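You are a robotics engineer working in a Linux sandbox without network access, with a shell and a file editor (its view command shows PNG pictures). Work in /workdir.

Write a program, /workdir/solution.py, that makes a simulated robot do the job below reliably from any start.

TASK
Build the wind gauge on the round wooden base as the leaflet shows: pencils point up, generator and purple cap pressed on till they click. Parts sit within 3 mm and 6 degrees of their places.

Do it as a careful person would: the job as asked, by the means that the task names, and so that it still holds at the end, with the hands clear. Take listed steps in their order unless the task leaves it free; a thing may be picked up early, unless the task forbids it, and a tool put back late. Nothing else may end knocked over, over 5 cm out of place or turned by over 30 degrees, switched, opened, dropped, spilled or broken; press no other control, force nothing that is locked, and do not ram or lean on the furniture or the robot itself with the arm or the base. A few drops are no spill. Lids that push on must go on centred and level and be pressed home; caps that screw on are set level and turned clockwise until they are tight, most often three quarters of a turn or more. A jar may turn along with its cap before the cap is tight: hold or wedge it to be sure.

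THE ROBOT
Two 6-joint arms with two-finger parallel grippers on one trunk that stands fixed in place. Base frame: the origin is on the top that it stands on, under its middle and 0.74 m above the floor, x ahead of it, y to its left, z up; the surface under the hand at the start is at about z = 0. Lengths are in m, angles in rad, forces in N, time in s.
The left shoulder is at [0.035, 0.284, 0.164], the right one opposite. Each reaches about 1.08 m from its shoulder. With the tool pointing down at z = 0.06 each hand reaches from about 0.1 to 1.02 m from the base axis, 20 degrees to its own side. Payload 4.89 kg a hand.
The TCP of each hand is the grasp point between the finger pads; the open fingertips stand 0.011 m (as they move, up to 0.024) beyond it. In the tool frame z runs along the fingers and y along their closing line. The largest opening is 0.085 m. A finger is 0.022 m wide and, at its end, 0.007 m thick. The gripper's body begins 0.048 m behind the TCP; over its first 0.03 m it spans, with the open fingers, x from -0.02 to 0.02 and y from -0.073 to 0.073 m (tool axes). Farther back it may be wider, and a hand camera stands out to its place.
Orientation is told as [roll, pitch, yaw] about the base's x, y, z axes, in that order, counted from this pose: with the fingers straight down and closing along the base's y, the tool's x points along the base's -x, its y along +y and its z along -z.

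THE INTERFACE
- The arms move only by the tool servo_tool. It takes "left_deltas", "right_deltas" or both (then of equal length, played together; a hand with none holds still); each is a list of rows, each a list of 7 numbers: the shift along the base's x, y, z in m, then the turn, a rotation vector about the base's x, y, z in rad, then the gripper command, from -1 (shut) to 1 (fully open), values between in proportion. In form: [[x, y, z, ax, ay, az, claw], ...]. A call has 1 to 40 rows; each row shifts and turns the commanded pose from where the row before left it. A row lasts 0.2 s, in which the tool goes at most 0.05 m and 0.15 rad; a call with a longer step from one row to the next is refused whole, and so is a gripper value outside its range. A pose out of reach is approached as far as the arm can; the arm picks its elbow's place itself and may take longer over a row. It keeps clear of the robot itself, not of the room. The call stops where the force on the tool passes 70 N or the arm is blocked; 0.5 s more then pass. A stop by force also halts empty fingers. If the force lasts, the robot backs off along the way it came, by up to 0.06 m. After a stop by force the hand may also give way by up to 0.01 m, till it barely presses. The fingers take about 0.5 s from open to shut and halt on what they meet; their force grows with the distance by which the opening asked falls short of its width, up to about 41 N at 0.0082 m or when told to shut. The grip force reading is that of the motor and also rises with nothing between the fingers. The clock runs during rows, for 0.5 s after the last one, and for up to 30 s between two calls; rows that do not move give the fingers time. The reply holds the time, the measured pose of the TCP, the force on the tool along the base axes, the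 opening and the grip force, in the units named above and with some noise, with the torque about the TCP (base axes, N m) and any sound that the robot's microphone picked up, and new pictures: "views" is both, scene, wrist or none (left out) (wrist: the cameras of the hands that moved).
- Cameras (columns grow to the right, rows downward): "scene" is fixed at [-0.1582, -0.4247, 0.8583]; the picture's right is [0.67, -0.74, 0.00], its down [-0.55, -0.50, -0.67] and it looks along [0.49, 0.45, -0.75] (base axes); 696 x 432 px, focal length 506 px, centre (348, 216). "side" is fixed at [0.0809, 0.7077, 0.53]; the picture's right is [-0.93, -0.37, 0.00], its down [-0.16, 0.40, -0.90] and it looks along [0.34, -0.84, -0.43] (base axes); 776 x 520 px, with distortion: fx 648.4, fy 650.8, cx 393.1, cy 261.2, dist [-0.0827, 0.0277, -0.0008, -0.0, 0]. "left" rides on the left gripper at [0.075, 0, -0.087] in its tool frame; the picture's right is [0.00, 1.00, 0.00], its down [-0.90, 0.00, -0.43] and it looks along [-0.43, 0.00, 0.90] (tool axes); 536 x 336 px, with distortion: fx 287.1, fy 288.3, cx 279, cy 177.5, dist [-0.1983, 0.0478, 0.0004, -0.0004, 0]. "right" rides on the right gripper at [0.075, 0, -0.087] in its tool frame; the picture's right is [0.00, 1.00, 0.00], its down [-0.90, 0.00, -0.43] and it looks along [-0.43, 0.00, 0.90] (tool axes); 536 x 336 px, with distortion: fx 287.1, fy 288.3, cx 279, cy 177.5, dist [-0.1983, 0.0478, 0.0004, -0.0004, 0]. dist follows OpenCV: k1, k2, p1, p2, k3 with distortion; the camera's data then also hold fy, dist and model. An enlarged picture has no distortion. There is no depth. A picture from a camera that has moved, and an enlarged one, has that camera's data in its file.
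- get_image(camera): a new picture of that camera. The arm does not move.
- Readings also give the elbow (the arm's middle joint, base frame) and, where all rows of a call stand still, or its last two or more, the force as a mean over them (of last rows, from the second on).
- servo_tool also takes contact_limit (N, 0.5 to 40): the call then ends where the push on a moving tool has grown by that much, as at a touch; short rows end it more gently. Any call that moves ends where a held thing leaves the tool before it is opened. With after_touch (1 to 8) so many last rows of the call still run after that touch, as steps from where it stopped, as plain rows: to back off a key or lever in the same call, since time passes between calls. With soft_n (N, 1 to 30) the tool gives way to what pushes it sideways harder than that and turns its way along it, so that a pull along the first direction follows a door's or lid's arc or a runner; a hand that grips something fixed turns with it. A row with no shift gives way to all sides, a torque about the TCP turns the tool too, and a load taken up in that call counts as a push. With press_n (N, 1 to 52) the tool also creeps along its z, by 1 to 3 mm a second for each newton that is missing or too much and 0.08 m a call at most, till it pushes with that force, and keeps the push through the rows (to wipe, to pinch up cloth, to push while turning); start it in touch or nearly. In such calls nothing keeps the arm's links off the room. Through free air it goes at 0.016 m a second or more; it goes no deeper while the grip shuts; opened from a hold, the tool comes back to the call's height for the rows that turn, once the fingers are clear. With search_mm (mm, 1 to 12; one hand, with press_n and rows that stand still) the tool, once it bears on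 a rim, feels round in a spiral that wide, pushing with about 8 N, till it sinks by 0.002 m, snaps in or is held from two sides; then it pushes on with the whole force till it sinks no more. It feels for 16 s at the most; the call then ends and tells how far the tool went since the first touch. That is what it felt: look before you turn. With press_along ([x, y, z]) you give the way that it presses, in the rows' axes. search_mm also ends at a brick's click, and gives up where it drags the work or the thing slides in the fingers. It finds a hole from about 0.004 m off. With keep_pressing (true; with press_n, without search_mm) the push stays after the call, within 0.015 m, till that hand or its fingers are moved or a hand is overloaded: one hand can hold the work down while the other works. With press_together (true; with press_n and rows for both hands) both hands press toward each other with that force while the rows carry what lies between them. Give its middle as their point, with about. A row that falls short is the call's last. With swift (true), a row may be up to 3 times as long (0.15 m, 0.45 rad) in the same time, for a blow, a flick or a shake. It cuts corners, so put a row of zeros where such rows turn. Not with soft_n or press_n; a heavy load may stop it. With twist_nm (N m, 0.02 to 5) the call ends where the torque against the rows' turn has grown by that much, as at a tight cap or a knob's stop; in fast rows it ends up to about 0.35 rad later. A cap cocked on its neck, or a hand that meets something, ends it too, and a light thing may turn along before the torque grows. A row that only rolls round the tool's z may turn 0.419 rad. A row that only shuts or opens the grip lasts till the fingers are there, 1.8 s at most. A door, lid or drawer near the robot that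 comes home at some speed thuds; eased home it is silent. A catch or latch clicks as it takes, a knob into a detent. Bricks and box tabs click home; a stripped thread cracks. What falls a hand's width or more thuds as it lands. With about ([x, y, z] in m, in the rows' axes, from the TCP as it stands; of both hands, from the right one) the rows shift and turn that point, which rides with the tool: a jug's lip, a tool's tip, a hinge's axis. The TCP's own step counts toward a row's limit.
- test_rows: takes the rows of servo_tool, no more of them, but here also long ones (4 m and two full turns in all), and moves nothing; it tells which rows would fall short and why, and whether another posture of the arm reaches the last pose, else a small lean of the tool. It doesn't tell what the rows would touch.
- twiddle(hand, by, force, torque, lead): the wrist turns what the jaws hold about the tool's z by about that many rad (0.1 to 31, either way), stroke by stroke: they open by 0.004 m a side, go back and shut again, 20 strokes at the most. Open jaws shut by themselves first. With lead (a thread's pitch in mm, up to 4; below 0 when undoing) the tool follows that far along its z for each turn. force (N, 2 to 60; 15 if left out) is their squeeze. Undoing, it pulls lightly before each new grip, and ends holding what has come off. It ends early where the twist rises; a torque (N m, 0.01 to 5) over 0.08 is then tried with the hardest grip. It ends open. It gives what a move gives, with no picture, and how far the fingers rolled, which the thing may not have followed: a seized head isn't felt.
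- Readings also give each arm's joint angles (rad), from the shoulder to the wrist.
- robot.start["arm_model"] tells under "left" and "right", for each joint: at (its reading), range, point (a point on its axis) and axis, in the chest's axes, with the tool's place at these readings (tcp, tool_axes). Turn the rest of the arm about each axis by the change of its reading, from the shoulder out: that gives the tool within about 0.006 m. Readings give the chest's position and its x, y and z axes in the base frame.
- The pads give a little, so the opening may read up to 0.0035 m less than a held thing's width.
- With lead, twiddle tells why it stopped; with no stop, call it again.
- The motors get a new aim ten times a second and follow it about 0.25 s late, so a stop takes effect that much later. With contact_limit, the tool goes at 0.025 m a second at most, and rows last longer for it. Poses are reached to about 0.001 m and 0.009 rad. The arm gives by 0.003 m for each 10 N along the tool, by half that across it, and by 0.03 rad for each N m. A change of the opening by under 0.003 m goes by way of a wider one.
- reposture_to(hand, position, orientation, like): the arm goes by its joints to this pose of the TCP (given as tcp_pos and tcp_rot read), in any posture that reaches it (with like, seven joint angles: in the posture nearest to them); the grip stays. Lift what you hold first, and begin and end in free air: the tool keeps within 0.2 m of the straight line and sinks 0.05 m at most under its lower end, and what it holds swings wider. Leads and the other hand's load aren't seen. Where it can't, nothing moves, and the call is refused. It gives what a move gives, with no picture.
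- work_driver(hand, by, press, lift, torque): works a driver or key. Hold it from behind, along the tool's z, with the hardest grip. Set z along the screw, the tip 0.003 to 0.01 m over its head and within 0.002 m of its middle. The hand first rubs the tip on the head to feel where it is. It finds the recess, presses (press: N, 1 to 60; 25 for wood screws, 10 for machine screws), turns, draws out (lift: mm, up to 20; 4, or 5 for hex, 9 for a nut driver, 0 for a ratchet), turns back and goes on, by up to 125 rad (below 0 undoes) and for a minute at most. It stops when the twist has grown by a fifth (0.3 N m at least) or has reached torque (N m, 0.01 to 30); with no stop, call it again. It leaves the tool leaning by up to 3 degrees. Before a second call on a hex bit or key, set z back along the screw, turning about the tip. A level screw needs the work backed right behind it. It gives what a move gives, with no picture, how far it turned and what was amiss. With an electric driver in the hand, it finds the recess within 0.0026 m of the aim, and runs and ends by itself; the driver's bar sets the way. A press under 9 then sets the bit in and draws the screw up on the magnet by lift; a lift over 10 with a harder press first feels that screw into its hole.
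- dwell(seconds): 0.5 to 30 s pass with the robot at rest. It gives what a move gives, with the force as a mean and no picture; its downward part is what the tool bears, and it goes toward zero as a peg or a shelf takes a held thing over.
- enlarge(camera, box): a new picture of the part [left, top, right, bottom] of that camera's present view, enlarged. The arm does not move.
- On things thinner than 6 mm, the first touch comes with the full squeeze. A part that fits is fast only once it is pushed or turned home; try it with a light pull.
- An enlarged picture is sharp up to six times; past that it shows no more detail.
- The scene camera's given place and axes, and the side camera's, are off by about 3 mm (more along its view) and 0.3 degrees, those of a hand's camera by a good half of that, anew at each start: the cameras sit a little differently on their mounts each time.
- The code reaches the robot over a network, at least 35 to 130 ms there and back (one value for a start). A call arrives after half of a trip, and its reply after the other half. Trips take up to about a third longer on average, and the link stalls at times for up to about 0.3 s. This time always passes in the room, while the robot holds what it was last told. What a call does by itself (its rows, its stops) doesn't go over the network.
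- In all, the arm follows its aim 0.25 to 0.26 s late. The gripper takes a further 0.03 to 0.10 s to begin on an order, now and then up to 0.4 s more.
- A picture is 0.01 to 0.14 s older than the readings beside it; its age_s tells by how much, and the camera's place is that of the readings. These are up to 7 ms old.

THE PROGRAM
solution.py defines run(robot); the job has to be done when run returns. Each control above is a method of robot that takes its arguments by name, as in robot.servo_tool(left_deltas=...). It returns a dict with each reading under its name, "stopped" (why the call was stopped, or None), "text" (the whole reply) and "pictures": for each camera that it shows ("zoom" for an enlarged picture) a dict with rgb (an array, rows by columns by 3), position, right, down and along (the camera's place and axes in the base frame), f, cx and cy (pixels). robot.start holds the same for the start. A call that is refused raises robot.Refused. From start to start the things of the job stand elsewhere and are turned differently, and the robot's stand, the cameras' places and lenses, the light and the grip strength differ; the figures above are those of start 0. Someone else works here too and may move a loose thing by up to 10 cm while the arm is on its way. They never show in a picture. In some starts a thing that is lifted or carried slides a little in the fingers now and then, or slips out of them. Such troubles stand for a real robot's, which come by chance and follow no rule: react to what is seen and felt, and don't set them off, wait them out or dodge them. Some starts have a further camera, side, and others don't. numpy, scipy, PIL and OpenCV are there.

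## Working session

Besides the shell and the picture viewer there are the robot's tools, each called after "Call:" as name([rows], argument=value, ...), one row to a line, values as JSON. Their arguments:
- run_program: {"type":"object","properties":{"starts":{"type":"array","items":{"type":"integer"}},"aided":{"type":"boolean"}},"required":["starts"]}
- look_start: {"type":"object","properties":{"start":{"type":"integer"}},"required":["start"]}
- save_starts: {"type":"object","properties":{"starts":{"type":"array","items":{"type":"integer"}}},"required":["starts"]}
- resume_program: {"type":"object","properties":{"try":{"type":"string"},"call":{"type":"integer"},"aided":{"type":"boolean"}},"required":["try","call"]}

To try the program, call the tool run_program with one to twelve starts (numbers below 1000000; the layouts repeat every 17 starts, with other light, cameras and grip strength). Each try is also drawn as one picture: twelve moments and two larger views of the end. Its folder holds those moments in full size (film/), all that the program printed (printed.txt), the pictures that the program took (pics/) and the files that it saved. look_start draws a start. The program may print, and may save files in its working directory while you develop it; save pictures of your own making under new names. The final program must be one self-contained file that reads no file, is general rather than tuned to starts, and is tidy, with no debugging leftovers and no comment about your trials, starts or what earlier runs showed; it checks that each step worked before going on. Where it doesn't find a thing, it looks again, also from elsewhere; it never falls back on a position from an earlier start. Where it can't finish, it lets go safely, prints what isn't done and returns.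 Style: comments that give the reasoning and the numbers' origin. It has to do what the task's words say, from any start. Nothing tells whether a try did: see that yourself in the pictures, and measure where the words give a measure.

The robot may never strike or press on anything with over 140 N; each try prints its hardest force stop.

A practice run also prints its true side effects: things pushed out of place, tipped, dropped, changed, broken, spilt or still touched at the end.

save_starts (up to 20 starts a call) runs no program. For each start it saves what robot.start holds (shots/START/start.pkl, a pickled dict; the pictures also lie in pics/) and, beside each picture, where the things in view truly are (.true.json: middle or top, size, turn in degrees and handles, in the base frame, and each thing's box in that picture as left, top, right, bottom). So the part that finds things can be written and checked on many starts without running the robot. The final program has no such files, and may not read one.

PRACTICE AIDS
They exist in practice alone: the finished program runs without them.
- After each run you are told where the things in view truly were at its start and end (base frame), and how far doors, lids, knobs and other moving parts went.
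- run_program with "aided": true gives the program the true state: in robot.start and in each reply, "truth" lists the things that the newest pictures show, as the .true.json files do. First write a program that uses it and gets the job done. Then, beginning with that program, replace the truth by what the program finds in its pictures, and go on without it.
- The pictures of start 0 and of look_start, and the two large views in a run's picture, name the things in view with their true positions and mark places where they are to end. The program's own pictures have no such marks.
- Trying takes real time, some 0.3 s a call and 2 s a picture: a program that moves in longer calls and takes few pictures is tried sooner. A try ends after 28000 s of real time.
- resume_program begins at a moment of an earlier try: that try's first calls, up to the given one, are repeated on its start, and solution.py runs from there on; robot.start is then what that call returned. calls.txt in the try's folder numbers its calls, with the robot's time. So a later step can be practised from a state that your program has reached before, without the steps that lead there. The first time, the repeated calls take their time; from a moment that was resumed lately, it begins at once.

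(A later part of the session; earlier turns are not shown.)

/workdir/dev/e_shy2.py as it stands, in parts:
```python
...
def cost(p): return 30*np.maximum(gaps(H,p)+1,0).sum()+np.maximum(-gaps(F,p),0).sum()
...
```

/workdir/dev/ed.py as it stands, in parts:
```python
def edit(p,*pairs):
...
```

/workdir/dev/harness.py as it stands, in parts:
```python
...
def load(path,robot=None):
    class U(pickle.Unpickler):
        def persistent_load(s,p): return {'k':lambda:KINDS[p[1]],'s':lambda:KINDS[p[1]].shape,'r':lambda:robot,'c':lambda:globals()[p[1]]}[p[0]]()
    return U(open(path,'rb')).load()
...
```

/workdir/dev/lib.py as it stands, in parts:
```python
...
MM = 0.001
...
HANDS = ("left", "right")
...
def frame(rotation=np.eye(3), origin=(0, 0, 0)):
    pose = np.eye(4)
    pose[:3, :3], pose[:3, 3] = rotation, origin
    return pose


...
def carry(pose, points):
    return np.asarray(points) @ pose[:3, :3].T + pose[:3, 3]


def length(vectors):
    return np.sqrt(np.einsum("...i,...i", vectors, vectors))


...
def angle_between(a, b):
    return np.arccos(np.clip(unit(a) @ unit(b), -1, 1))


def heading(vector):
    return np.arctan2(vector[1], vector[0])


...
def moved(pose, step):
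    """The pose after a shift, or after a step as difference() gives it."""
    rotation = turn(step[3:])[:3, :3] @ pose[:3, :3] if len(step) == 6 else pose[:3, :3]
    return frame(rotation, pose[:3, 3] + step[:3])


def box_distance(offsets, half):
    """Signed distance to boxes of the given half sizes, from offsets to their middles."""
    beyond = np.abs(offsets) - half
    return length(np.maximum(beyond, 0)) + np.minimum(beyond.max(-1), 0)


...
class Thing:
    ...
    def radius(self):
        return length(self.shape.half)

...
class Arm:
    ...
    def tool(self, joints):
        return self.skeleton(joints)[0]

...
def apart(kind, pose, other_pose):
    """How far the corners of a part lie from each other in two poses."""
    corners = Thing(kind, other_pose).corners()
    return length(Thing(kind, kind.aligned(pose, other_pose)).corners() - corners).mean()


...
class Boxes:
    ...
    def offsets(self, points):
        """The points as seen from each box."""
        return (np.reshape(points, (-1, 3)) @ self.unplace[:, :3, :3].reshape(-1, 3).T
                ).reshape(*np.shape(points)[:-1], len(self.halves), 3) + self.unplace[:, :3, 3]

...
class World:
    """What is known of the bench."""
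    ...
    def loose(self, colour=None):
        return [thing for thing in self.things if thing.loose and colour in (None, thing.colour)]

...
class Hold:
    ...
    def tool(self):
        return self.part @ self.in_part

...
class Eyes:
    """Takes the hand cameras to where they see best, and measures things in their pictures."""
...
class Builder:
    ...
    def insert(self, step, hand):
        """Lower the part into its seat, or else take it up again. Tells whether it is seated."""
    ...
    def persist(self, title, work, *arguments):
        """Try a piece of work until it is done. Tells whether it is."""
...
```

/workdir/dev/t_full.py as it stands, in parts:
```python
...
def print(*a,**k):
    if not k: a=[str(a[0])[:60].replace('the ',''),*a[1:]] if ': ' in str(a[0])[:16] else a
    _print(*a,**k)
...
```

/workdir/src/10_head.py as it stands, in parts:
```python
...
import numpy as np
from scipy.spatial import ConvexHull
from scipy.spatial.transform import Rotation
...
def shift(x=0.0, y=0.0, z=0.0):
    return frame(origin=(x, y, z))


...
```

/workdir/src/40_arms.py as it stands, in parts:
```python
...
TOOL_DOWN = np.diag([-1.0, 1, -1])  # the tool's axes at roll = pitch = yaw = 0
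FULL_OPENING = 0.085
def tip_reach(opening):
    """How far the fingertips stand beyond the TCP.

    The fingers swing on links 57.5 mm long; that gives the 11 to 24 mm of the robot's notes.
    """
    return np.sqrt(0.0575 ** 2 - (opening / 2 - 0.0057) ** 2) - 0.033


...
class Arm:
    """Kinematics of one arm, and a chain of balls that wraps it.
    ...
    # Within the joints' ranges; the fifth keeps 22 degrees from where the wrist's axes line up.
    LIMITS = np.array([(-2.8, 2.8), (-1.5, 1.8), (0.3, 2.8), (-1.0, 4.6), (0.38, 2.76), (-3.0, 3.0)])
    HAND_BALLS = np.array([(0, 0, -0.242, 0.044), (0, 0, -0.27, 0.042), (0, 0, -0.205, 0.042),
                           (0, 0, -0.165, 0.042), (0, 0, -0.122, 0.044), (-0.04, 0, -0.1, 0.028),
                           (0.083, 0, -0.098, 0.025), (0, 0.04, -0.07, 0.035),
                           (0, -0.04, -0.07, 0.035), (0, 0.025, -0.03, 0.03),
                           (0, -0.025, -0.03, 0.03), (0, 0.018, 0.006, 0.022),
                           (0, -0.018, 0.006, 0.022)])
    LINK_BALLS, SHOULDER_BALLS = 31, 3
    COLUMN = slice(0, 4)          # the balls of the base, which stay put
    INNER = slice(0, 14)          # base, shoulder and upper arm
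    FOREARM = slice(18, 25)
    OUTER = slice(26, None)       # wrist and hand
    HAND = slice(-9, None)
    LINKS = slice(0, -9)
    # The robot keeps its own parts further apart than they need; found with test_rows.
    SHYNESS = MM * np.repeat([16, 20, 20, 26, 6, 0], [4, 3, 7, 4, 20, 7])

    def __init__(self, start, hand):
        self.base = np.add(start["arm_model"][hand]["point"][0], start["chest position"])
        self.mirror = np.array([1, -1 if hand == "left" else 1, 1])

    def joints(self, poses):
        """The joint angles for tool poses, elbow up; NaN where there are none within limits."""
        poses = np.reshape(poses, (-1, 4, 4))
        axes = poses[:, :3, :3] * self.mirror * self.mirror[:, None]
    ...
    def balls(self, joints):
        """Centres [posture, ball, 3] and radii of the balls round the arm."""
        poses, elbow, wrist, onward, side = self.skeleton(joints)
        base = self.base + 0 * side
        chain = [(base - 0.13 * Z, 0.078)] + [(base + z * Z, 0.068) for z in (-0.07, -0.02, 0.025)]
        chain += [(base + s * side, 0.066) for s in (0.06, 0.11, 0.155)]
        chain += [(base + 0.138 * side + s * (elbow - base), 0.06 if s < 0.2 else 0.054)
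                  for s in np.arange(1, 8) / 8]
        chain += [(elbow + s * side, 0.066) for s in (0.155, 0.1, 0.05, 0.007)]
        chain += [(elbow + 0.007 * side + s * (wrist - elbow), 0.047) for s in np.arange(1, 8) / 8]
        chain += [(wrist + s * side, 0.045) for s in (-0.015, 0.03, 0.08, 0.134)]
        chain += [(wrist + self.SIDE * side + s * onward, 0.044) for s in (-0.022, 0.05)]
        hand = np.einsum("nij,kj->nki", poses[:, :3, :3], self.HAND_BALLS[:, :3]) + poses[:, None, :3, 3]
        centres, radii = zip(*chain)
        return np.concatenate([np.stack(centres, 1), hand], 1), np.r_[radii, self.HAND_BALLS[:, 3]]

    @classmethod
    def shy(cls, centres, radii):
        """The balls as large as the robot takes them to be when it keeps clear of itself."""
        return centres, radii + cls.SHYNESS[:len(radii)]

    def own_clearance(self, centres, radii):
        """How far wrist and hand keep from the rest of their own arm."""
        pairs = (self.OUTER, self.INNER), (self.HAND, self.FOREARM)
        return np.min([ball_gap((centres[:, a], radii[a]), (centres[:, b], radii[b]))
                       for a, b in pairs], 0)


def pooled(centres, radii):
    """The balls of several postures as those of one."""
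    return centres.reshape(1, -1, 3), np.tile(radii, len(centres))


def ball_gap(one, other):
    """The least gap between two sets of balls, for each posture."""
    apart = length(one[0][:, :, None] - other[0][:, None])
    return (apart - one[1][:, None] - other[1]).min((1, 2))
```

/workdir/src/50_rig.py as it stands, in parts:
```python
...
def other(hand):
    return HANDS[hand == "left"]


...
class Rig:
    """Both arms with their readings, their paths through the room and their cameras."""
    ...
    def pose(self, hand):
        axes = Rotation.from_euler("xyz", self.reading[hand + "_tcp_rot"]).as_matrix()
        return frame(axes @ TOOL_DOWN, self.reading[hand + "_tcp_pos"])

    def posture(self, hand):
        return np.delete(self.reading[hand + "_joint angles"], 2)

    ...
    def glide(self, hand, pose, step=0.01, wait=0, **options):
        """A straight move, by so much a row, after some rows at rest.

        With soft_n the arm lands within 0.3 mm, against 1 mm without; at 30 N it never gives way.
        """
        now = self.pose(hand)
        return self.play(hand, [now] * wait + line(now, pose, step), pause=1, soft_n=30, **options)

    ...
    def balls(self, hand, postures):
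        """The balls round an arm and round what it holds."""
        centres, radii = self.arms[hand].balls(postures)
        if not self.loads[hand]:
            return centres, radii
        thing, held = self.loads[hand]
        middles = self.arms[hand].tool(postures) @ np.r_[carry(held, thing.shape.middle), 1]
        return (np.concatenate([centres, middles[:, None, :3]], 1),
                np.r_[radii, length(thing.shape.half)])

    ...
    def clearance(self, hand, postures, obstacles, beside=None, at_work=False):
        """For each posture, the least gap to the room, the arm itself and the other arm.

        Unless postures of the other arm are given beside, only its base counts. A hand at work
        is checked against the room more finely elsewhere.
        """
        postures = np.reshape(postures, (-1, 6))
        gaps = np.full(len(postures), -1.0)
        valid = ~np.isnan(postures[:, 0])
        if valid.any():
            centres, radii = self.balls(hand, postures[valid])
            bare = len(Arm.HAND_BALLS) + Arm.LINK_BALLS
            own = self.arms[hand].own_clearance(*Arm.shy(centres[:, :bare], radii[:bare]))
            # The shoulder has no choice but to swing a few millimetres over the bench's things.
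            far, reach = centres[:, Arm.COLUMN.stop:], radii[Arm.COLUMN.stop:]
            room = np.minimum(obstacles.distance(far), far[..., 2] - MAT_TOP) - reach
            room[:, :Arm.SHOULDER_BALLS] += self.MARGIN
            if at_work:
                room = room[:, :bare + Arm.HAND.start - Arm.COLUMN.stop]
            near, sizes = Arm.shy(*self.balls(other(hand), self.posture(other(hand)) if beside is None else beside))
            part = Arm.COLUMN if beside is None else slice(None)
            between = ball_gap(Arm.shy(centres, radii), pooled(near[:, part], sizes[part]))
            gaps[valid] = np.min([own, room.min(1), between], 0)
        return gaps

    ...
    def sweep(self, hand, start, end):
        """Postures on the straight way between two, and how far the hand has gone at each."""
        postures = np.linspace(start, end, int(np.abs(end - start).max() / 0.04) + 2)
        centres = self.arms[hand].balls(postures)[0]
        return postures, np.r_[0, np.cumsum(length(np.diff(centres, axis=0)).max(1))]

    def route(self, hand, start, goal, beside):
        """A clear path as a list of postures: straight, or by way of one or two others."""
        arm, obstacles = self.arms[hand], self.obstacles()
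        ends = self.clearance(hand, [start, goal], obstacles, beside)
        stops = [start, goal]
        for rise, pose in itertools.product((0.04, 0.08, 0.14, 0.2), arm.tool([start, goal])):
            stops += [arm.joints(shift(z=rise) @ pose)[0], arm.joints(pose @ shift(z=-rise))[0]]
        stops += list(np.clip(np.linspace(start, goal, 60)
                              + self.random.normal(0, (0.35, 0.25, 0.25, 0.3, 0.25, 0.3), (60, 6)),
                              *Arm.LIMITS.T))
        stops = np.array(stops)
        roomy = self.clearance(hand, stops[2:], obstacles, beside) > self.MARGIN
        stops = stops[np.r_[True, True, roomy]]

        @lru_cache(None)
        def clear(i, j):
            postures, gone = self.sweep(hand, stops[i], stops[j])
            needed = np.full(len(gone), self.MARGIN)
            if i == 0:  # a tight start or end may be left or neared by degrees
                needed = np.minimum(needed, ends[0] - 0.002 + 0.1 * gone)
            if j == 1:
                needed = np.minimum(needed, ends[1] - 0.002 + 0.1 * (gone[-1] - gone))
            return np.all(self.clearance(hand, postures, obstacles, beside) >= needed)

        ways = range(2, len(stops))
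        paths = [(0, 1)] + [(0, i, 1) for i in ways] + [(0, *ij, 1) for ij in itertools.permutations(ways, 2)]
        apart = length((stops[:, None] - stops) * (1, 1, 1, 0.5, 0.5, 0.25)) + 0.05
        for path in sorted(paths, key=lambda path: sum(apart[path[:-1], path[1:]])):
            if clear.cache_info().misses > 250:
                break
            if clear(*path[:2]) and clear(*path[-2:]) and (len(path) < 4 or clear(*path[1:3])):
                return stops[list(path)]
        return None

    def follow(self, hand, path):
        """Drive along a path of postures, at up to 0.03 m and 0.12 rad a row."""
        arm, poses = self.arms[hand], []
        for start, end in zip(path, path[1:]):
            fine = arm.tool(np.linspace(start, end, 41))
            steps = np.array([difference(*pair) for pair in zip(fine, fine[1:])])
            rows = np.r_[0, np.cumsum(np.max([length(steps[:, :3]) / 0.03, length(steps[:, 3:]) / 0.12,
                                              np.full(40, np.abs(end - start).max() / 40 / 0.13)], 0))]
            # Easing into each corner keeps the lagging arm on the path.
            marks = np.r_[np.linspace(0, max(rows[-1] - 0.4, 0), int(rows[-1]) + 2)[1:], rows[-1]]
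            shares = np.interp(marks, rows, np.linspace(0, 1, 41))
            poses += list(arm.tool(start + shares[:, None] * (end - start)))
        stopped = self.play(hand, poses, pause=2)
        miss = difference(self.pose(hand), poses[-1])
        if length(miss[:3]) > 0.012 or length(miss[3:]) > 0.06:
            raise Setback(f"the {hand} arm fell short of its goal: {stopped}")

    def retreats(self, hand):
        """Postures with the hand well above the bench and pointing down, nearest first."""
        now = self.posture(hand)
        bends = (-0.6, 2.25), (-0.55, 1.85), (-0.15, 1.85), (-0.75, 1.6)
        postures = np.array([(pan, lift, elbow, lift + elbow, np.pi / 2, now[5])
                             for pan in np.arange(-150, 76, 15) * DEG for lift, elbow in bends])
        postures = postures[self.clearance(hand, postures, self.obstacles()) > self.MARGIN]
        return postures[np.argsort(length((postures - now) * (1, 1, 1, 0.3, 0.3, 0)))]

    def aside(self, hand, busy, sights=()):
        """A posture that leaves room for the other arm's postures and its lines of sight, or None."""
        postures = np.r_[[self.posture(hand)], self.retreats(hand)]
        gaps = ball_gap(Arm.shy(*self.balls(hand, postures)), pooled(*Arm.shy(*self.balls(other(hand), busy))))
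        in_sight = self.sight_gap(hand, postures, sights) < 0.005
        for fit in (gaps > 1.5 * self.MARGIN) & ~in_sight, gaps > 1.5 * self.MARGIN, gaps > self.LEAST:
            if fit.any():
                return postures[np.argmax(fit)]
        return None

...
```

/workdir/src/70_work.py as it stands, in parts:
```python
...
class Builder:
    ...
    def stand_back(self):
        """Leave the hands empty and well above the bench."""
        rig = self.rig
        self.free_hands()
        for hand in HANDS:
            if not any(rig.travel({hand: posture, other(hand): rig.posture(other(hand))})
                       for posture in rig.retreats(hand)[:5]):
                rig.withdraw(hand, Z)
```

```bash
cd /workdir; ls shots | tr '\n' ' '; python - <<'E'
import json,glob
for d in sorted(glob.glob('/workdir/shots/*'),key=lambda f:int(f.split('/')[3]))[:17]:
    T=[]
    for f in glob.glob(d+'/**/*.true.json',recursive=True):
        x=json.load(open(f)); T+=x if isinstance(x,list) else [t for v in x.values() if isinstance(v,list) for t in v]
    L=[t for t in T if 'leaflet' in t['name']]; P=[t for t in T if t['name']=='tower base']
    if L and P: print(d.split('/')[3],[round(a-b,3) for a,b in zip(L[0]['centre'],P[0]['centre'])],{k:v for k,v in L[0].items() if k not in('name','centre','box')})
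    else: print(d,len(T),len(L),len(P))
E
grep -h -o "gauge leaflet middle[^;]*" -r runs/*/printed.txt | head -3
```

```text
0 1 10 11 12 13 14 15 16 2 3 4 5 6 7 8 9 /workdir/shots/0 64 0 4
/workdir/shots/1 64 4 0
/workdir/shots/2 64 0 4
/workdir/shots/3 64 4 0
/workdir/shots/4 64 4 0
/workdir/shots/5 64 0 0
/workdir/shots/6 64 0 0
/workdir/shots/7 64 4 0
/workdir/shots/8 64 0 0
/workdir/shots/9 64 4 0
/workdir/shots/10 64 4 0
/workdir/shots/11 64 0 0
/workdir/shots/12 64 4 0
/workdir/shots/13 64 4 0
/workdir/shots/14 64 4 0
/workdir/shots/15 64 4 0
/workdir/shots/16 64 4 0
```

```bash
cd /workdir; python - <<'E'
import json,glob
for d in sorted(glob.glob('/workdir/shots/*'),key=lambda f:int(f.split('/')[3]))[:17]:
    T=[]
    for f in glob.glob(d+'/**/*.true.json',recursive=True):
        x=json.load(open(f)); T+=x if isinstance(x,list) else [t for v in x.values() if isinstance(v,list) for t in v]
    L=[t for t in T if 'leaflet' in t['name']]; P=[t for t in T if t['name']=='half pencil'][:3]
    S=[t['centre'] for t in T if t['name']=='wind scoop'][:4]
    print(d.split('/')[3],P[0]['centre'][:2],{k:v for k,v in L[0].items() if k not in('name','box')} if L else '',max(s[0] for s in S))
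E
```

```text
0 [0.27, 0.07]  0.458
1 [0.27, 0.32] {'centre': [0.612, 0.198, 0.133], 'size': [0.42, 0.193, 0.265], 'yaw': -89.0, 'tilt': 0, 'foot_top_z': [0.0, 0.265]} 0.447
2 [0.27, 0.27]  0.412
3 [0.27, 0.07] {'centre': [0.588, 0.008, 0.133], 'size': [0.42, 0.193, 0.265], 'yaw': -92.0, 'tilt': 0, 'foot_top_z': [0.0, 0.265]} 0.458
4 [0.27, 0.07] {'centre': [0.599, -0.041, 0.133], 'size': [0.42, 0.193, 0.265], 'yaw': -94.0, 'tilt': 0, 'foot_top_z': [0.0, 0.265]} 0.452
5 [0.27, 0.32]  0.413
6 [0.27, 0.27]  0.474
7 [0.27, 0.17] {'centre': [0.599, -0.033, 0.133], 'size': [0.42, 0.193, 0.265], 'yaw': -90.0, 'tilt': 0, 'foot_top_z': [0.0, 0.265]} 0.436
8 [0.27, 0.27]  0.419
9 [0.27, 0.32] {'centre': [0.594, 0.302, 0.133], 'size': [0.42, 0.193, 0.265], 'yaw': -90.0, 'tilt': 0, 'foot_top_z': [0.0, 0.265]} 0.448
10 [0.27, 0.32] {'centre': [0.604, 0.14, 0.133], 'size': [0.42, 0.193, 0.265], 'yaw': -95.0, 'tilt': 0, 'foot_top_z': [0.0, 0.265]} 0.368
11 [0.22, 0.32]  0.365
12 [0.27, 0.07] {'centre': [0.608, 0.029, 0.133], 'size': [0.42, 0.193, 0.265], 'yaw': -94.0, 'tilt': 0, 'foot_top_z': [0.0, 0.265]} 0.405
13 [0.27, 0.27] {'centre': [0.599, 0.134, 0.133], 'size': [0.42, 0.193, 0.265], 'yaw': -95.0, 'tilt': 0, 'foot_top_z': [0.0, 0.265]} 0.422
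14 [0.27, 0.22] {'centre': [0.613, 0.051, 0.133], 'size': [0.42, 0.193, 0.265], 'yaw': -87.0, 'tilt': 0, 'foot_top_z': [0.0, 0.265]} 0.411
15 [0.27, 0.07] {'centre': [0.614, -0.051, 0.133], 'size': [0.42, 0.193, 0.265], 'yaw': -87.0, 'tilt': 0, 'foot_top_z': [0.0, 0.265]} 0.506
16 [0.27, 0.17] {'centre': [0.617, 0.006, 0.133], 'size': [0.42, 0.193, 0.265], 'yaw': -91.0, 'tilt': 0, 'foot_top_z': [0.0, 0.265]} 0.44
```

```bash
cd /workdir; cp -r src /tmp/src_bak3; cat dev/build.sh dev/ed.py; cat > /tmp/e1.py <<'E'
from ed import edit
edit('src/40_arms.py',
("""    # The robot keeps its own parts further apart than they need; found with test_rows.
    SHYNESS = MM * np.repeat([16, 20, 20, 26, 6, 0], [4, 3, 7, 4, 20, 7])
""","""    # The links count as bulkier than they look: test_rows keeps them further apart, and by touch
    # the forearm is 0.07 m in radius.
    BULK = MM * np.repeat([16, 20, 20, 30, 25, 32, 20, 7, 2], [4, 3, 7, 4, 7, 1, 1, 10, 7])
"""),
("""        return np.concatenate([np.stack(centres, 1), hand], 1), np.r_[radii, self.HAND_BALLS[:, 3]]

    @classmethod
    def shy(cls, centres, radii):
        \"\"\"The balls as large as the robot takes them to be when it keeps clear of itself.\"\"\"
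        return centres, radii + cls.SHYNESS[:len(radii)]
""","""        return np.concatenate([np.stack(centres, 1), hand], 1), np.r_[radii, self.HAND_BALLS[:, 3]]

    def bulk(self, joints):
        \"\"\"The same balls, as large as they count where things are to be kept apart.\"\"\"
        centres, radii = self.balls(joints)
        return centres, radii + self.BULK
"""))
edit('src/50_rig.py',
("""        centres, radii = self.arms[hand].balls(postures)
        if not self.loads[hand]:""","""        centres, radii = self.arms[hand].bulk(postures)
        if not self.loads[hand]:"""),
("""            bare = len(Arm.HAND_BALLS) + Arm.LINK_BALLS
            own = self.arms[hand].own_clearance(*Arm.shy(centres[:, :bare], radii[:bare]))
""","""            bare = len(Arm.BULK)
            own = self.arms[hand].own_clearance(centres[:, :bare], radii[:bare])
"""),
("room[:, :Arm.SHOULDER_BALLS] += self.MARGIN","room[:, :Arm.SHOULDER_BALLS] += 2 * self.MARGIN"),
("near, sizes = Arm.shy(*self.balls(other(hand), self.posture(other(hand)) if beside is None else beside))","near, sizes = self.balls(other(hand), self.posture(other(hand)) if beside is None else beside)"),
("ball_gap(Arm.shy(centres, radii), pooled","ball_gap((centres, radii), pooled"),
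("ball_gap(Arm.shy(*self.balls(hand, postures)), pooled(*Arm.shy(*self.balls(other(hand), busy))))","ball_gap(self.balls(hand, postures), pooled(*self.balls(other(hand), busy)))"),
("""        stops = [start, goal]
""","""        if ends[1] < 0:
            return None
        stops = [start, goal]
"""))
edit('src/40_arms.py',("    LINK_BALLS, SHOULDER_BALLS = 31, 3\n","    SHOULDER_BALLS = 3\n"))
E
dev/py /tmp/e1.py; grep -n "LINK_BALLS\|SHYNESS\|\.shy" src/*.py
cat > dev/fake.py <<'E'
# kinematic stand-in for the robot: no vision, no physics; tests the planning
from ld import *
import io,contextlib
class Fake:
    class Refused(Exception): pass
    def __init__(s,start,reading):
        s.start=start; s.arms={h:Arm(start,h) for h in HANDS}; s.r=dict(reading); s.n=0; s.t=0; s.width={}; s.worst=[]
        s.T={h:frame(Rotation.from_euler('xyz',reading[h+'_tcp_rot']).as_matrix()@TOOL_DOWN,reading[h+'_tcp_pos']) for h in HANDS}
    def read(s,text='',stopped=None):
        s.n+=1; r=s.r=dict(s.r); r['stopped']=stopped; r['text']=text; r['heard']=None
        for h in HANDS:
            r[h+'_tcp_pos']=list(s.T[h][:3,3]); r[h+'_tcp_rot']=list(Rotation.from_matrix(s.T[h][:3,:3]@TOOL_DOWN).as_euler('xyz'))
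            r[h+'_joint angles']=list(np.insert(s.arms[h].joints(s.T[h])[0],2,0)); r[h+'_ft_force']=[0,0,0]
        return r
    def dwell(s,seconds): s.t+=1; return s.read()
    def servo_tool(s,**k):
        h='left' if 'left_deltas' in k else 'right'; rows=np.array(k[h+'_deltas']); s.t+=0.2*len(rows)+0.5; text=''
        assert length(rows[:,:3]).max()<=0.05 and length(rows[:,3:6]).max()<=0.15,rows
        o=other(h); ob=s.arms[o].bulk(s.arms[o].joints(s.T[o]))
        for row in rows:
            T=moved(s.T[h],row[:6]); q=s.arms[h].joints(T)
            if np.isnan(q).any(): text='out of reach (limits)'; s.worst.append('limit'); break
            g=ball_gap(s.arms[h].bulk(q),ob)[0]
            if g<-0.004 and not s.meeting: s.worst.append(f'arms {g*1000:.0f}')
            s.T[h]=T
        s.r[h+'_opening']=max((rows[-1,6]+1)/2*FULL_OPENING,s.width.get(h,0))
        return s.read(text)
    meeting=False
class FV:
    def __init__(s,rig,hand): s.hand=hand; s.camera=rig.pose(hand)@rig.mounts[hand]; s.eye=s.camera[:3,3]
    def shows(s,p,b=()): return np.ones(len(p),bool)
Rig.snap=lambda s,hand,points=None: FV(s,hand)
Eyes.refit=lambda s,t,views,*a: [1.0]*len(views)
Eyes.update=lambda s,*a: True
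Eyes.review=lambda s,hand,*a: FV(s.rig,hand)
Rig.trim=lambda *a: None
def _press(s,hand,way,force,most):
    st=CUR.get('step')
    if force>2: s.glide(hand,moved(s.pose(hand),way*max(most-3*MM,0))); s.clicks+=1
    else: s.glide(hand,moved(s.pose(hand),way*0.008))
Rig.press=_press
CUR={}
_co=Builder.close_on
def co(s,part,hold): s.rig.robot.width[hold.hand]=hold.grip.width; _co(s,part,hold)
Builder.close_on=co
_lg=Builder.let_go
def lg(s,hand,op): s.rig.robot.width[hand]=0; _lg(s,hand,op)
Builder.let_go=lg
_ho=Builder.hand_over
def ho(s,*a):
    s.rig.robot.meeting=True
    try: _ho(s,*a)
    finally: s.rig.robot.meeting=False
Builder.hand_over=ho
def fake(path):
    b,start=load(path); r=Fake(start,b.rig.reading); b.rig.robot=r; b.setbacks=(Setback,); b.rig.clicks=0
    for k,v in vars(Builder(r)).items(): vars(b).setdefault(k,v)
    for k,v in vars(Rig(r,b.world)).items(): vars(b.rig).setdefault(k,v)
    for k,v in vars(World()).items(): vars(b.world).setdefault(k,v)
    return b
def first_ck(d): return min(glob.glob(d+'/ck_*.pkl'),key=lambda f:int(f.split('_')[-1][:-4]))
def desc(h):
    T=h.tool; return f"{h.hand} w{h.grip.width/MM:.0f} lean{np.degrees(angle_between(T[:3,2],-Z)):.0f} az{np.degrees(heading(T[:3,2])):.0f} tip{carry(h.in_part,[0,0,tip_reach(h.grip.width)])/MM} gap{h.gap/MM:.0f} so{h.standoff} c{h.cost:.1f}+{h.grip.cost(h.depth):.1f}"
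E
cat > dev/e_fake.py <<'E'
from fake import *
Builder.ATTEMPTS=3
for n in sys.argv[1:]:
    b=fake(first_ck(glob.glob(f'runs/023_start{n}')[0])); t0=time.time(); print('==',n,flush=True)
    for step in b.steps:
        if not b.persist(step.title,b.attempt,step):
            b.persist('free',b.free_hands); p=b.world.loose(step.colour)[0]; p.pose,p.loose,step.part=step.seat,False,p
        if b.rig.robot.worst: print(step.title,b.rig.robot.worst[:4]); b.rig.robot.worst=[]
    b.persist('back',b.stand_back)
    print('  calls',b.rig.robot.n,'sim',round(b.rig.robot.t),'cpu',round(time.time()-t0),flush=True)
E
dev/build.sh; (dev/py dev/e_fake.py 18 19 21 22 23 25 > /tmp/f1.txt 2>&1 &  dev/py dev/e_fake.py 27 28 29 30 32 33 > /tmp/f2.txt 2>&1; wait); cat /tmp/f1.txt /tmp/f2.txt
```

```text
#!/bin/bash
# usage: build.sh [dev tail]  -> solution.py ; also lib.py (importable)
cd /workdir; cat src/*.py > dev/lib.py
if [ -n "$1" ]; then cat src/*.py "$@" > solution.py; else cat src/*.py > solution.py; fi
def edit(p,*pairs):
    p='/workdir/'+p; s=open(p).read()
    for a,b in pairs:
        if isinstance(a,tuple):
            i=s.index(a[0]); j=s.index(a[1],i) if a[1] else len(s); s=s[:i]+b+s[j:]
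        else:
            assert s.count(a)==1,(p,a,s.count(a)); s=s.replace(a,b)
    open(p,'w').write(s)
Still running in the background as job /tmp/bash_jobs.1000/1e54554d35cf (pid 7330).
```

```bash
cat /tmp/f1.txt /tmp/f2.txt
```

```text
== 18
pencil 1: there is no clear way for the right hand
pencil 1: there is no clear way for the right hand
pencil 1: there is no clear way for the right hand
pencil 2: there is no clear way for the right hand
pencil 2: there is no clear way for the right hand
pencil 2: there is no clear way for the right hand
pencil 3: there is no clear way for the right hand
pencil 3: there is no clear way for the right hand
pencil 3: there is no clear way for the right hand
sleeve 1: there is no clear way for the right hand
sleeve 1: there is no clear way for the right hand
sleeve 1: there is no clear way for the right hand
sleeve 2: there is no clear way for the right hand
sleeve 2: there is no clear way for the right hand
sleeve 2: there is no clear way for the right hand
sleeve 3: there is no clear way for the right hand
sleeve 3: there is no clear way for the right hand
sleeve 3: there is no clear way for the right hand
generator: there is no clear way for the left hand
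generator: there is no clear way for the left hand
generator: there is no clear way for the left hand
hub: there is no clear way for the right hand
hub: there is no clear way for the right hand
hub: there is no clear way for the right hand
scoop 1: the hands cannot meet
scoop 1: the hands cannot meet
scoop 1: the hands cannot meet
scoop 2: no camera can get a view of that spot
scoop 2: the hands cannot meet
scoop 2: no camera can get a view of that spot
scoop 3: the hands cannot meet
scoop 3: the hands cannot meet
scoop 3: the hands cannot meet
scoop 4: the hands cannot meet
scoop 4: the hands cannot meet
scoop 4: the hands cannot meet
disc: there is no clear way for the right hand
disc: there is no clear way for the right hand
disc: there is no clear way for the right hand
cap: there is no clear way for the right hand
cap: there is no clear way for the right hand
cap: there is no clear way for the right hand
  calls 318 sim 813 cpu 318
== 19
pencil 1: there is no clear way for the right hand
pencil 1: there is no clear way for the right hand
pencil 1: there is no clear way for the right hand
pencil 2: there is no clear way for the right hand
pencil 2: there is no clear way for the right hand
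pencil 2: there is no clear way for the right hand
pencil 3: there is no clear way for the right hand
pencil 3: there is no clear way for the right hand
pencil 3: there is no clear way for the right hand
generator: there is no clear way for the right hand
generator: there is no clear way for the right hand
generator: there is no clear way for the right hand
disc: there is no clear way for the left hand
disc: there is no clear way for the left hand
disc: there is no clear way for the left hand
  calls 357 sim 843 cpu 90
== 21
pencil 1: there is no clear way for the right hand
pencil 1: there is no clear way for the right hand
pencil 1: there is no clear way for the right hand
pencil 2: there is no clear way for the right hand
pencil 2: there is no clear way for the right hand
pencil 2: there is no clear way for the right hand
pencil 3: there is no clear way for the right hand
pencil 3: there is no clear way for the right hand
pencil 3: there is no clear way for the right hand
generator: there is no clear way for the right hand
generator: there is no clear way for the right hand
generator: there is no clear way for the right hand
  calls 348 sim 807 cpu 67
== 22
== 27
pencil 1: there is no clear way for the right hand
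pencil 1: there is no clear way for the right hand
pencil 1: there is no clear way for the right hand
pencil 2: there is no clear way for the right hand
pencil 2: there is no clear way for the right hand
pencil 2: there is no clear way for the right hand
pencil 3: there is no clear way for the right hand
pencil 3: there is no clear way for the right hand
pencil 3: there is no clear way for the right hand
sleeve 2: no camera can get a view of that spot
deck: there is no clear way for the left hand
deck: there is no clear way for the left hand
deck: there is no clear way for the left hand
generator: there is no clear way for the right hand
generator: there is no clear way for the right hand
generator: there is no clear way for the right hand
scoop 1: there is no clear way for the left hand
scoop 1: the hands cannot meet
scoop 1: the hands cannot meet
scoop 2: there is no clear way for the right hand
scoop 2: there is no clear way for the right hand
scoop 2: there is no clear way for the right hand
scoop 3: there is no clear way for the right hand
scoop 3: there is no clear way for the right hand
scoop 3: there is no clear way for the right hand
scoop 4: there is no clear way for the right hand
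scoop 4: there is no clear way for the right hand
scoop 4: there is no clear way for the right hand
disc: there is no clear way for the right hand
disc: there is no clear way for the right hand
disc: there is no clear way for the right hand
cap: there is no clear way for the right hand
cap: there is no clear way for the right hand
cap: there is no clear way for the right hand
  calls 274 sim 701 cpu 223
== 28
pencil 1: there is no clear way for the right hand
pencil 1: there is no clear way for the right hand
pencil 1: there is no clear way for the right hand
pencil 2: there is no clear way for the right hand
pencil 2: there is no clear way for the right hand
pencil 2: there is no clear way for the right hand
pencil 3: there is no clear way for the right hand
pencil 3: there is no clear way for the right hand
pencil 3: there is no clear way for the right hand
deck: there is no clear way for the left hand
deck: there is no clear way for the left hand
deck: there is no clear way for the left hand
generator: there is no clear way for the right hand
generator: there is no clear way for the right hand
generator: there is no clear way for the right hand
scoop 1: there is no place to lay the scoop down
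scoop 1: there is no place to lay the scoop down
scoop 1: there is no place to lay the scoop down
free: there is no place to lay the scoop down
free: there is no place to lay the scoop down
free: there is no place to lay the scoop down
scoop 2: there is no place to lay the scoop down
scoop 2: there is no place to lay the scoop down
scoop 2: there is no place to lay the scoop down
free: there is no place to lay the scoop down
free: there is no place to lay the scoop down
free: there is no place to lay the scoop down
scoop 3: there is no place to lay the scoop down
scoop 3: there is no place to lay the scoop down
scoop 3: there is no place to lay the scoop down
free: there is no place to lay the scoop down
free: there is no place to lay the scoop down
free: there is no place to lay the scoop down
scoop 4: there is no place to lay the scoop down
scoop 4: there is no place to lay the scoop down
scoop 4: there is no place to lay the scoop down
free: there is no place to lay the scoop down
free: there is no place to lay the scoop down
free: there is no place to lay the scoop down
disc: there is no clear way for the left hand
disc: there is no clear way for the left hand
disc: there is no clear way for the left hand
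  calls 213 sim 501 cpu 181
== 29
pencil 1: there is no clear way for the right hand
pencil 1: there is no clear way for the right hand
pencil 1: there is no clear way for the right hand
pencil 2: there is no clear way for the right hand
pencil 2: there is no clear way for the right hand
pencil 2: there is no clear way for the right hand
pencil 3: there is no clear way for the left hand
pencil 3: there is no clear way for the left hand
pencil 3: there is no clear way for the left hand
generator: there is no clear way for the left hand
generator: there is no clear way for the left hand
generator: there is no clear way for the left hand
  calls 370 sim 859 cpu 70
== 30
pencil 1: there is no clear way for the right hand
pencil 1: there is no clear way for the right hand
pencil 1: there is no clear way for the right hand
pencil 2: there is no clear way for the right hand
pencil 2: there is no clear way for the right hand
pencil 2: there is no clear way for the right hand
pencil 3: there is no clear way for the right hand
pencil 3: there is no clear way for the right hand
pencil 3: there is no clear way for the right hand
generator: there is no clear way for the left hand
generator: there is no clear way for the left hand
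generator: there is no clear way for the left hand
scoop 4: the hands cannot meet
scoop 4: the hands cannot meet
  calls 409 sim 986 cpu 94
== 32
```

```bash
cd /workdir; pkill -f e_fake; cat > /tmp/e1.py <<'E'
from ed import edit
edit('src/50_rig.py',
(("    def route(self","    def follow("),'''    def route(self, hand, start, goal, beside):
        """A clear path as a list of postures, or None: the shortest way through a cloud of stops."""
        arm, obstacles = self.arms[hand], self.obstacles()
        if self.clearance(hand, goal, obstacles, beside, at_work=True)[0] < 0:
            return None
        ends = self.clearance(hand, [start, goal], obstacles, beside)
        stops = []
        for rise, pose in itertools.product((0.04, 0.08, 0.14, 0.2), arm.tool([start, goal])):
            stops += [arm.joints(shift(z=rise) @ pose)[0], arm.joints(pose @ shift(z=-rise))[0]]
        scatter = self.random.normal(0, (0.35, 0.25, 0.25, 0.3, 0.25, 0.3), (90, 6))
        stops = np.r_[stops, np.clip(np.linspace(start, goal, 90) + scatter, *Arm.LIMITS.T),
                      self.retreats(hand, start)[:6], self.retreats(hand, goal)[:6]]
        stops = np.r_[[start, goal], stops[self.clearance(hand, stops, obstacles, beside) > self.MARGIN]]

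        @lru_cache(None)
        def clear(i, j):
            postures, gone = self.sweep(hand, stops[i], stops[j])
            needed = np.full(len(gone), self.MARGIN)
            if i == 0:  # a tight start or end may be left or neared by degrees
                needed = np.minimum(needed, ends[0] - 0.002 + 0.1 * gone)
            if j == 1:
                needed = np.minimum(needed, ends[1] - 0.002 + 0.1 * (gone[-1] - gone))
            return all(np.all(self.clearance(hand, postures[some], obstacles, beside) >= needed[some])
                       for some in (slice(1, None, 6), slice(None)))

        apart = length((stops[:, None] - stops) * (1, 1, 1, 0.5, 0.5, 0.25)) + 0.1
        while clear.cache_info().misses < 500:
            lengths, before = dijkstra(apart, indices=0, return_predecessors=True)
            if np.isinf(lengths[1]):
                break
            path = [1]
            while path[0]:
                path.insert(0, before[path[0]])
            legs = list(zip(path, path[1:]))
            blocked = next((leg for leg in (legs[0], legs[-1], *legs) if not clear(*leg)), None)
            if blocked is None:
                return stops[path]
            apart[blocked] = apart[blocked[::-1]] = 0  # which stands for no link
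        return None

'''),
('''    def retreats(self, hand):
        """Postures with the hand well above the bench and pointing down, nearest first."""
        now = self.posture(hand)
''','''    def retreats(self, hand, now):
        """Postures with the hand well above the bench and pointing down, nearest to a given one first."""
'''),
("self.retreats(hand)]","self.retreats(hand, self.posture(hand))]"))
edit('src/70_work.py',("rig.retreats(hand)[:5]","rig.retreats(hand, rig.posture(hand))[:5]"))
edit('src/10_head.py',("from scipy.spatial import ConvexHull","from scipy.sparse.csgraph import dijkstra\nfrom scipy.spatial import ConvexHull"))
E
dev/py /tmp/e1.py; dev/build.sh; (timeout 500 dev/py dev/e_fake.py 18 22 28 > /tmp/f1.txt 2>&1 &  timeout 500 dev/py dev/e_fake.py 27 29 33 > /tmp/f2.txt 2>&1; wait); cat /tmp/f1.txt /tmp/f2.txt | uniq -c
```

```text
      1 == 18
      1 deck: no camera can get a view of that spot
      2 deck: there is no clear way for the left hand
      1 generator: there is no clear way for the left hand
      3 scoop 1: there is no clear way for the left hand
      2 scoop 3: the hands cannot meet
      3 disc: there is no clear way for the right hand
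      3 cap: there is no clear way for the right hand
      1   calls 376 sim 882 cpu 344
      1 == 22
      1 == 27
      1 sleeve 2: no camera can get a view of that spot
      3 deck: there is no clear way for the left hand
      1 scoop 1: there is no clear way for the left hand
      2 scoop 1: the hands cannot meet
      3 scoop 2: there is no clear way for the right hand
      3 scoop 3: there is no clear way for the right hand
      2 scoop 4: there is no clear way for the right hand
      1 scoop 4: the scoop had to be moved to get a grip on it
      1   calls 363 sim 863 cpu 243
      1 == 29
      1   calls 414 sim 920 cpu 60
      1 == 33
      1 scoop 3: the hands cannot meet
      1   calls 413 sim 948 cpu 64
```

```bash
cd /workdir; pgrep -af e_fake; grep -n "dijkstra" src/*.py; cat /tmp/f1.txt | uniq -c | tail -8
cat > dev/e_why.py <<'E'
from fake import *
n,title=sys.argv[1:3]
Builder.ATTEMPTS=1
b=fake(first_ck(glob.glob(f'runs/023_start{n}')[0]))
names=['col']*4+['sho']*3+['upp']*7+['elb']*4+['for']*7+['w1']*2+['w2']*3+['w3']*4+['hand']*10+['load']
def why(rig,hand,q,beside):
    c,r=rig.balls(hand,q); ob=rig.obstacles(); D=box_distance(ob.offsets(c[0,4:]),ob.halves)-r[4:,None]; D[:3]+=0.04; i,j=np.unravel_index(D.argmin(),D.shape)
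    c2,r2=rig.balls(other(hand),beside); G=length(c[0][:,None]-c2[0])-r[:,None]-r2; a,bb=np.unravel_index(G.argmin(),G.shape)
    return f"q{q} room {D.min()*1000:.0f} {names[i+4]}/box{j} own {rig.arms[hand].own_clearance(c[:,:44],r[:44])[0]*1000:.0f} other {G.min()*1000:.0f} {names[a]}/{names[bb]}"
_r=Rig.route; LOGS=[]
def route(s,hand,start,goal,beside):
    t=time.time(); p=_r(s,hand,start,goal,beside)
    LOGS.append(f"  route {hand} {None if p is None else len(p)} {time.time()-t:.1f}s"+('' if p is not None else f"\n     from {why(s,hand,start,beside)}\n     to   {why(s,hand,goal,beside)}\n     beside {beside}")); return p
Rig.route=route
_t=Rig.travel
def travel(s,goals,still=None):
    LOGS.clear(); ok=_t(s,goals,still)
    if not ok and CUR.get('n',0)<int(sys.argv[3]): CUR['n']=CUR.get('n',0)+1; print('TRAVEL failed',sys._getframe(2).f_code.co_name,sys._getframe(3).f_code.co_name); print('\n'.join(LOGS))
    return ok
_a=Rig.aside
def aside(s,hand,busy,sights=()):
    r=_a(s,hand,busy,sights)
    if r is None and sys._getframe(1).f_code.co_name=='try_to_go': print('no aside',hand,busy[0])
    return r
for step in b.steps:
    if step.title==title: Rig.travel=travel; Rig.aside=aside
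    if not b.persist(step.title,b.attempt,step):
        if step.title==title: break
        b.persist('free',b.free_hands); p=b.world.loose(step.colour)[0]; p.pose,p.loose,step.part=step.seat,False,p
    if step.title==title: break
E
(timeout 300 dev/py dev/e_why.py 18 deck 2 > /tmp/f1.txt 2>&1 & timeout 300 dev/py dev/e_why.py 27 deck 2 > /tmp/f2.txt 2>&1; wait); cat /tmp/f1.txt /tmp/f2.txt | cut -c1-150
```

```text
src/10_head.py:19:from scipy.sparse.csgraph import dijkstra
src/50_rig.py:232:            lengths, before = dijkstra(apart, indices=0, return_predecessors=True)
      2 deck: there is no clear way for the left hand
      1 generator: there is no clear way for the left hand
      3 scoop 1: there is no clear way for the left hand
      2 scoop 3: the hands cannot meet
      3 disc: there is no clear way for the right hand
      3 cap: there is no clear way for the right hand
      1   calls 376 sim 882 cpu 344
      1 == 22
TRAVEL failed close_up inspect
  route right None 0.8s
     from q[ 1.11  0.86  1.34  2.91  1.43 -1.12] room 26 hand/box31 own 124 other 37 w2/sho
     to   q[ 0.   -0.75  1.6   0.85  1.57 -1.12] room 28 w1/box7 own 60 other 358 sho/sho
     beside [ 0.   -0.15  1.85  1.7   1.57 -0.23]
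  route left None 0.0s
     from q[ 0.   -0.15  1.85  1.7   1.57 -0.23] room 34 w3/box3 own 98 other 37 sho/w2
     to   q[-0.22  0.13  2.12  1.58  1.87 -2.54] room 30 hand/box31 own 86 other -7 hand/hand
     beside [ 1.11  0.86  1.34  2.91  1.43 -1.12]
  route right None 0.8s
     from q[ 1.11  0.86  1.34  2.91  1.43 -1.12] room 26 hand/box31 own 124 other 37 w2/sho
     to   q[ 0.   -0.75  1.6   0.85  1.57 -1.12] room 28 w1/box7 own 60 other 358 sho/sho
     beside [ 0.   -0.15  1.85  1.7   1.57 -0.23]
  route left None 0.4s
     from q[ 0.   -0.15  1.85  1.7   1.57 -0.23] room 34 w3/box3 own 98 other 37 sho/w2
     to   q[ 0.   -0.75  1.6   0.85  1.57 -0.23] room 144 sho/box40 own 64 other 37 sho/w2
     beside [ 1.11  0.86  1.34  2.91  1.43 -1.12]
TRAVEL failed close_up inspect
  route right None 0.6s
     from q[ 1.11  0.86  1.34  2.91  1.43 -1.12] room 26 hand/box31 own 124 other 37 w2/sho
     to   q[ 0.   -0.75  1.6   0.85  1.57 -1.12] room 28 w1/box7 own 60 other 358 sho/sho
     beside [ 0.   -0.15  1.85  1.7   1.57 -0.23]
  route left None 0.0s
     from q[ 0.   -0.15  1.85  1.7   1.57 -0.23] room 34 w3/box3 own 98 other 37 sho/w2
     to   q[-0.54  0.16  2.07  1.53  1.77  1.96] room 38 hand/box31 own 90 other -15 sho/w2
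     beside [ 1.11  0.86  1.34  2.91  1.43 -1.12]
  route right None 0.9s
     from q[ 1.11  0.86  1.34  2.91  1.43 -1.12] room 26 hand/box31 own 124 other 37 w2/sho
     to   q[ 0.   -0.75  1.6   0.85  1.57 -1.12] room 28 w1/box7 own 60 other 358 sho/sho
     beside [ 0.   -0.15  1.85  1.7   1.57 -0.23]
  route left None 0.5s
     from q[ 0.   -0.15  1.85  1.7   1.57 -0.23] room 34 w3/box3 own 98 other 37 sho/w2
     to   q[ 0.   -0.75  1.6   0.85  1.57 -0.23] room 144 sho/box40 own 64 other 37 sho/w2
     beside [ 1.11  0.86  1.34  2.91  1.43 -1.12]
deck: no camera can get a view of that spot
sleeve 2: no camera can get a view of that spot
TRAVEL failed close_up inspect
  route right None 0.4s
     from q[0.93 0.93 1.15 2.59 1.03 0.22] room 31 hand/box32 own 146 other 43 hand/hand
     to   q[ 0.   -0.55  1.85  1.3   1.57  0.22] room 25 w3/box3 own 99 other 245 elb/elb
     beside [-0.79 -0.6   2.25  1.65  1.57  2.4 ]
  route left None 0.0s
     from q[-0.79 -0.6   2.25  1.65  1.57  2.4 ] room 39 elb/box2 own 106 other 43 hand/hand
     to   q[-0.54  0.17  2.07  1.54  1.77  1.96] room 37 hand/box32 own 90 other -6 hand/hand
     beside [0.93 0.93 1.15 2.59 1.03 0.22]
  route right None 0.6s
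     from q[0.93 0.93 1.15 2.59 1.03 0.22] room 31 hand/box32 own 146 other 43 hand/hand
     to   q[ 0.   -0.55  1.85  1.3   1.57  0.22] room 25 w3/box3 own 99 other 245 elb/elb
     beside [-0.79 -0.6   2.25  1.65  1.57  2.4 ]
  route right None 0.6s
     from q[0.93 0.93 1.15 2.59 1.03 0.22] room 31 hand/box32 own 146 other 43 hand/hand
     to   q[ 0.   -0.55  1.85  1.3   1.57  0.22] room 25 w3/box3 own 99 other 245 elb/elb
     beside [-0.79 -0.6   2.25  1.65  1.57  2.4 ]
TRAVEL failed close_up inspect
  route right None 0.4s
     from q[0.93 0.93 1.15 2.59 1.03 0.22] room 31 hand/box32 own 146 other 43 hand/hand
     to   q[ 0.   -0.55  1.85  1.3   1.57  0.22] room 25 w3/box3 own 99 other 245 elb/elb
     beside [-0.79 -0.6   2.25  1.65  1.57  2.4 ]
  route left None 0.0s
     from q[-0.79 -0.6   2.25  1.65  1.57  2.4 ] room 39 elb/box2 own 106 other 43 hand/hand
     to   q[-0.41  0.05  2.16  1.6   1.81  2.81] room 46 hand/box32 own 86 other -48 hand/hand
     beside [0.93 0.93 1.15 2.59 1.03 0.22]
  route right None 0.5s
     from q[0.93 0.93 1.15 2.59 1.03 0.22] room 31 hand/box32 own 146 other 43 hand/hand
     to   q[ 0.   -0.55  1.85  1.3   1.57  0.22] room 25 w3/box3 own 99 other 245 elb/elb
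     beside [-0.79 -0.6   2.25  1.65  1.57  2.4 ]
  route right None 0.6s
     from q[0.93 0.93 1.15 2.59 1.03 0.22] room 31 hand/box32 own 146 other 43 hand/hand
     to   q[ 0.   -0.55  1.85  1.3   1.57  0.22] room 25 w3/box3 own 99 other 245 elb/elb
     beside [-0.79 -0.6   2.25  1.65  1.57  2.4 ]
deck: there is no clear way for the left hand
```

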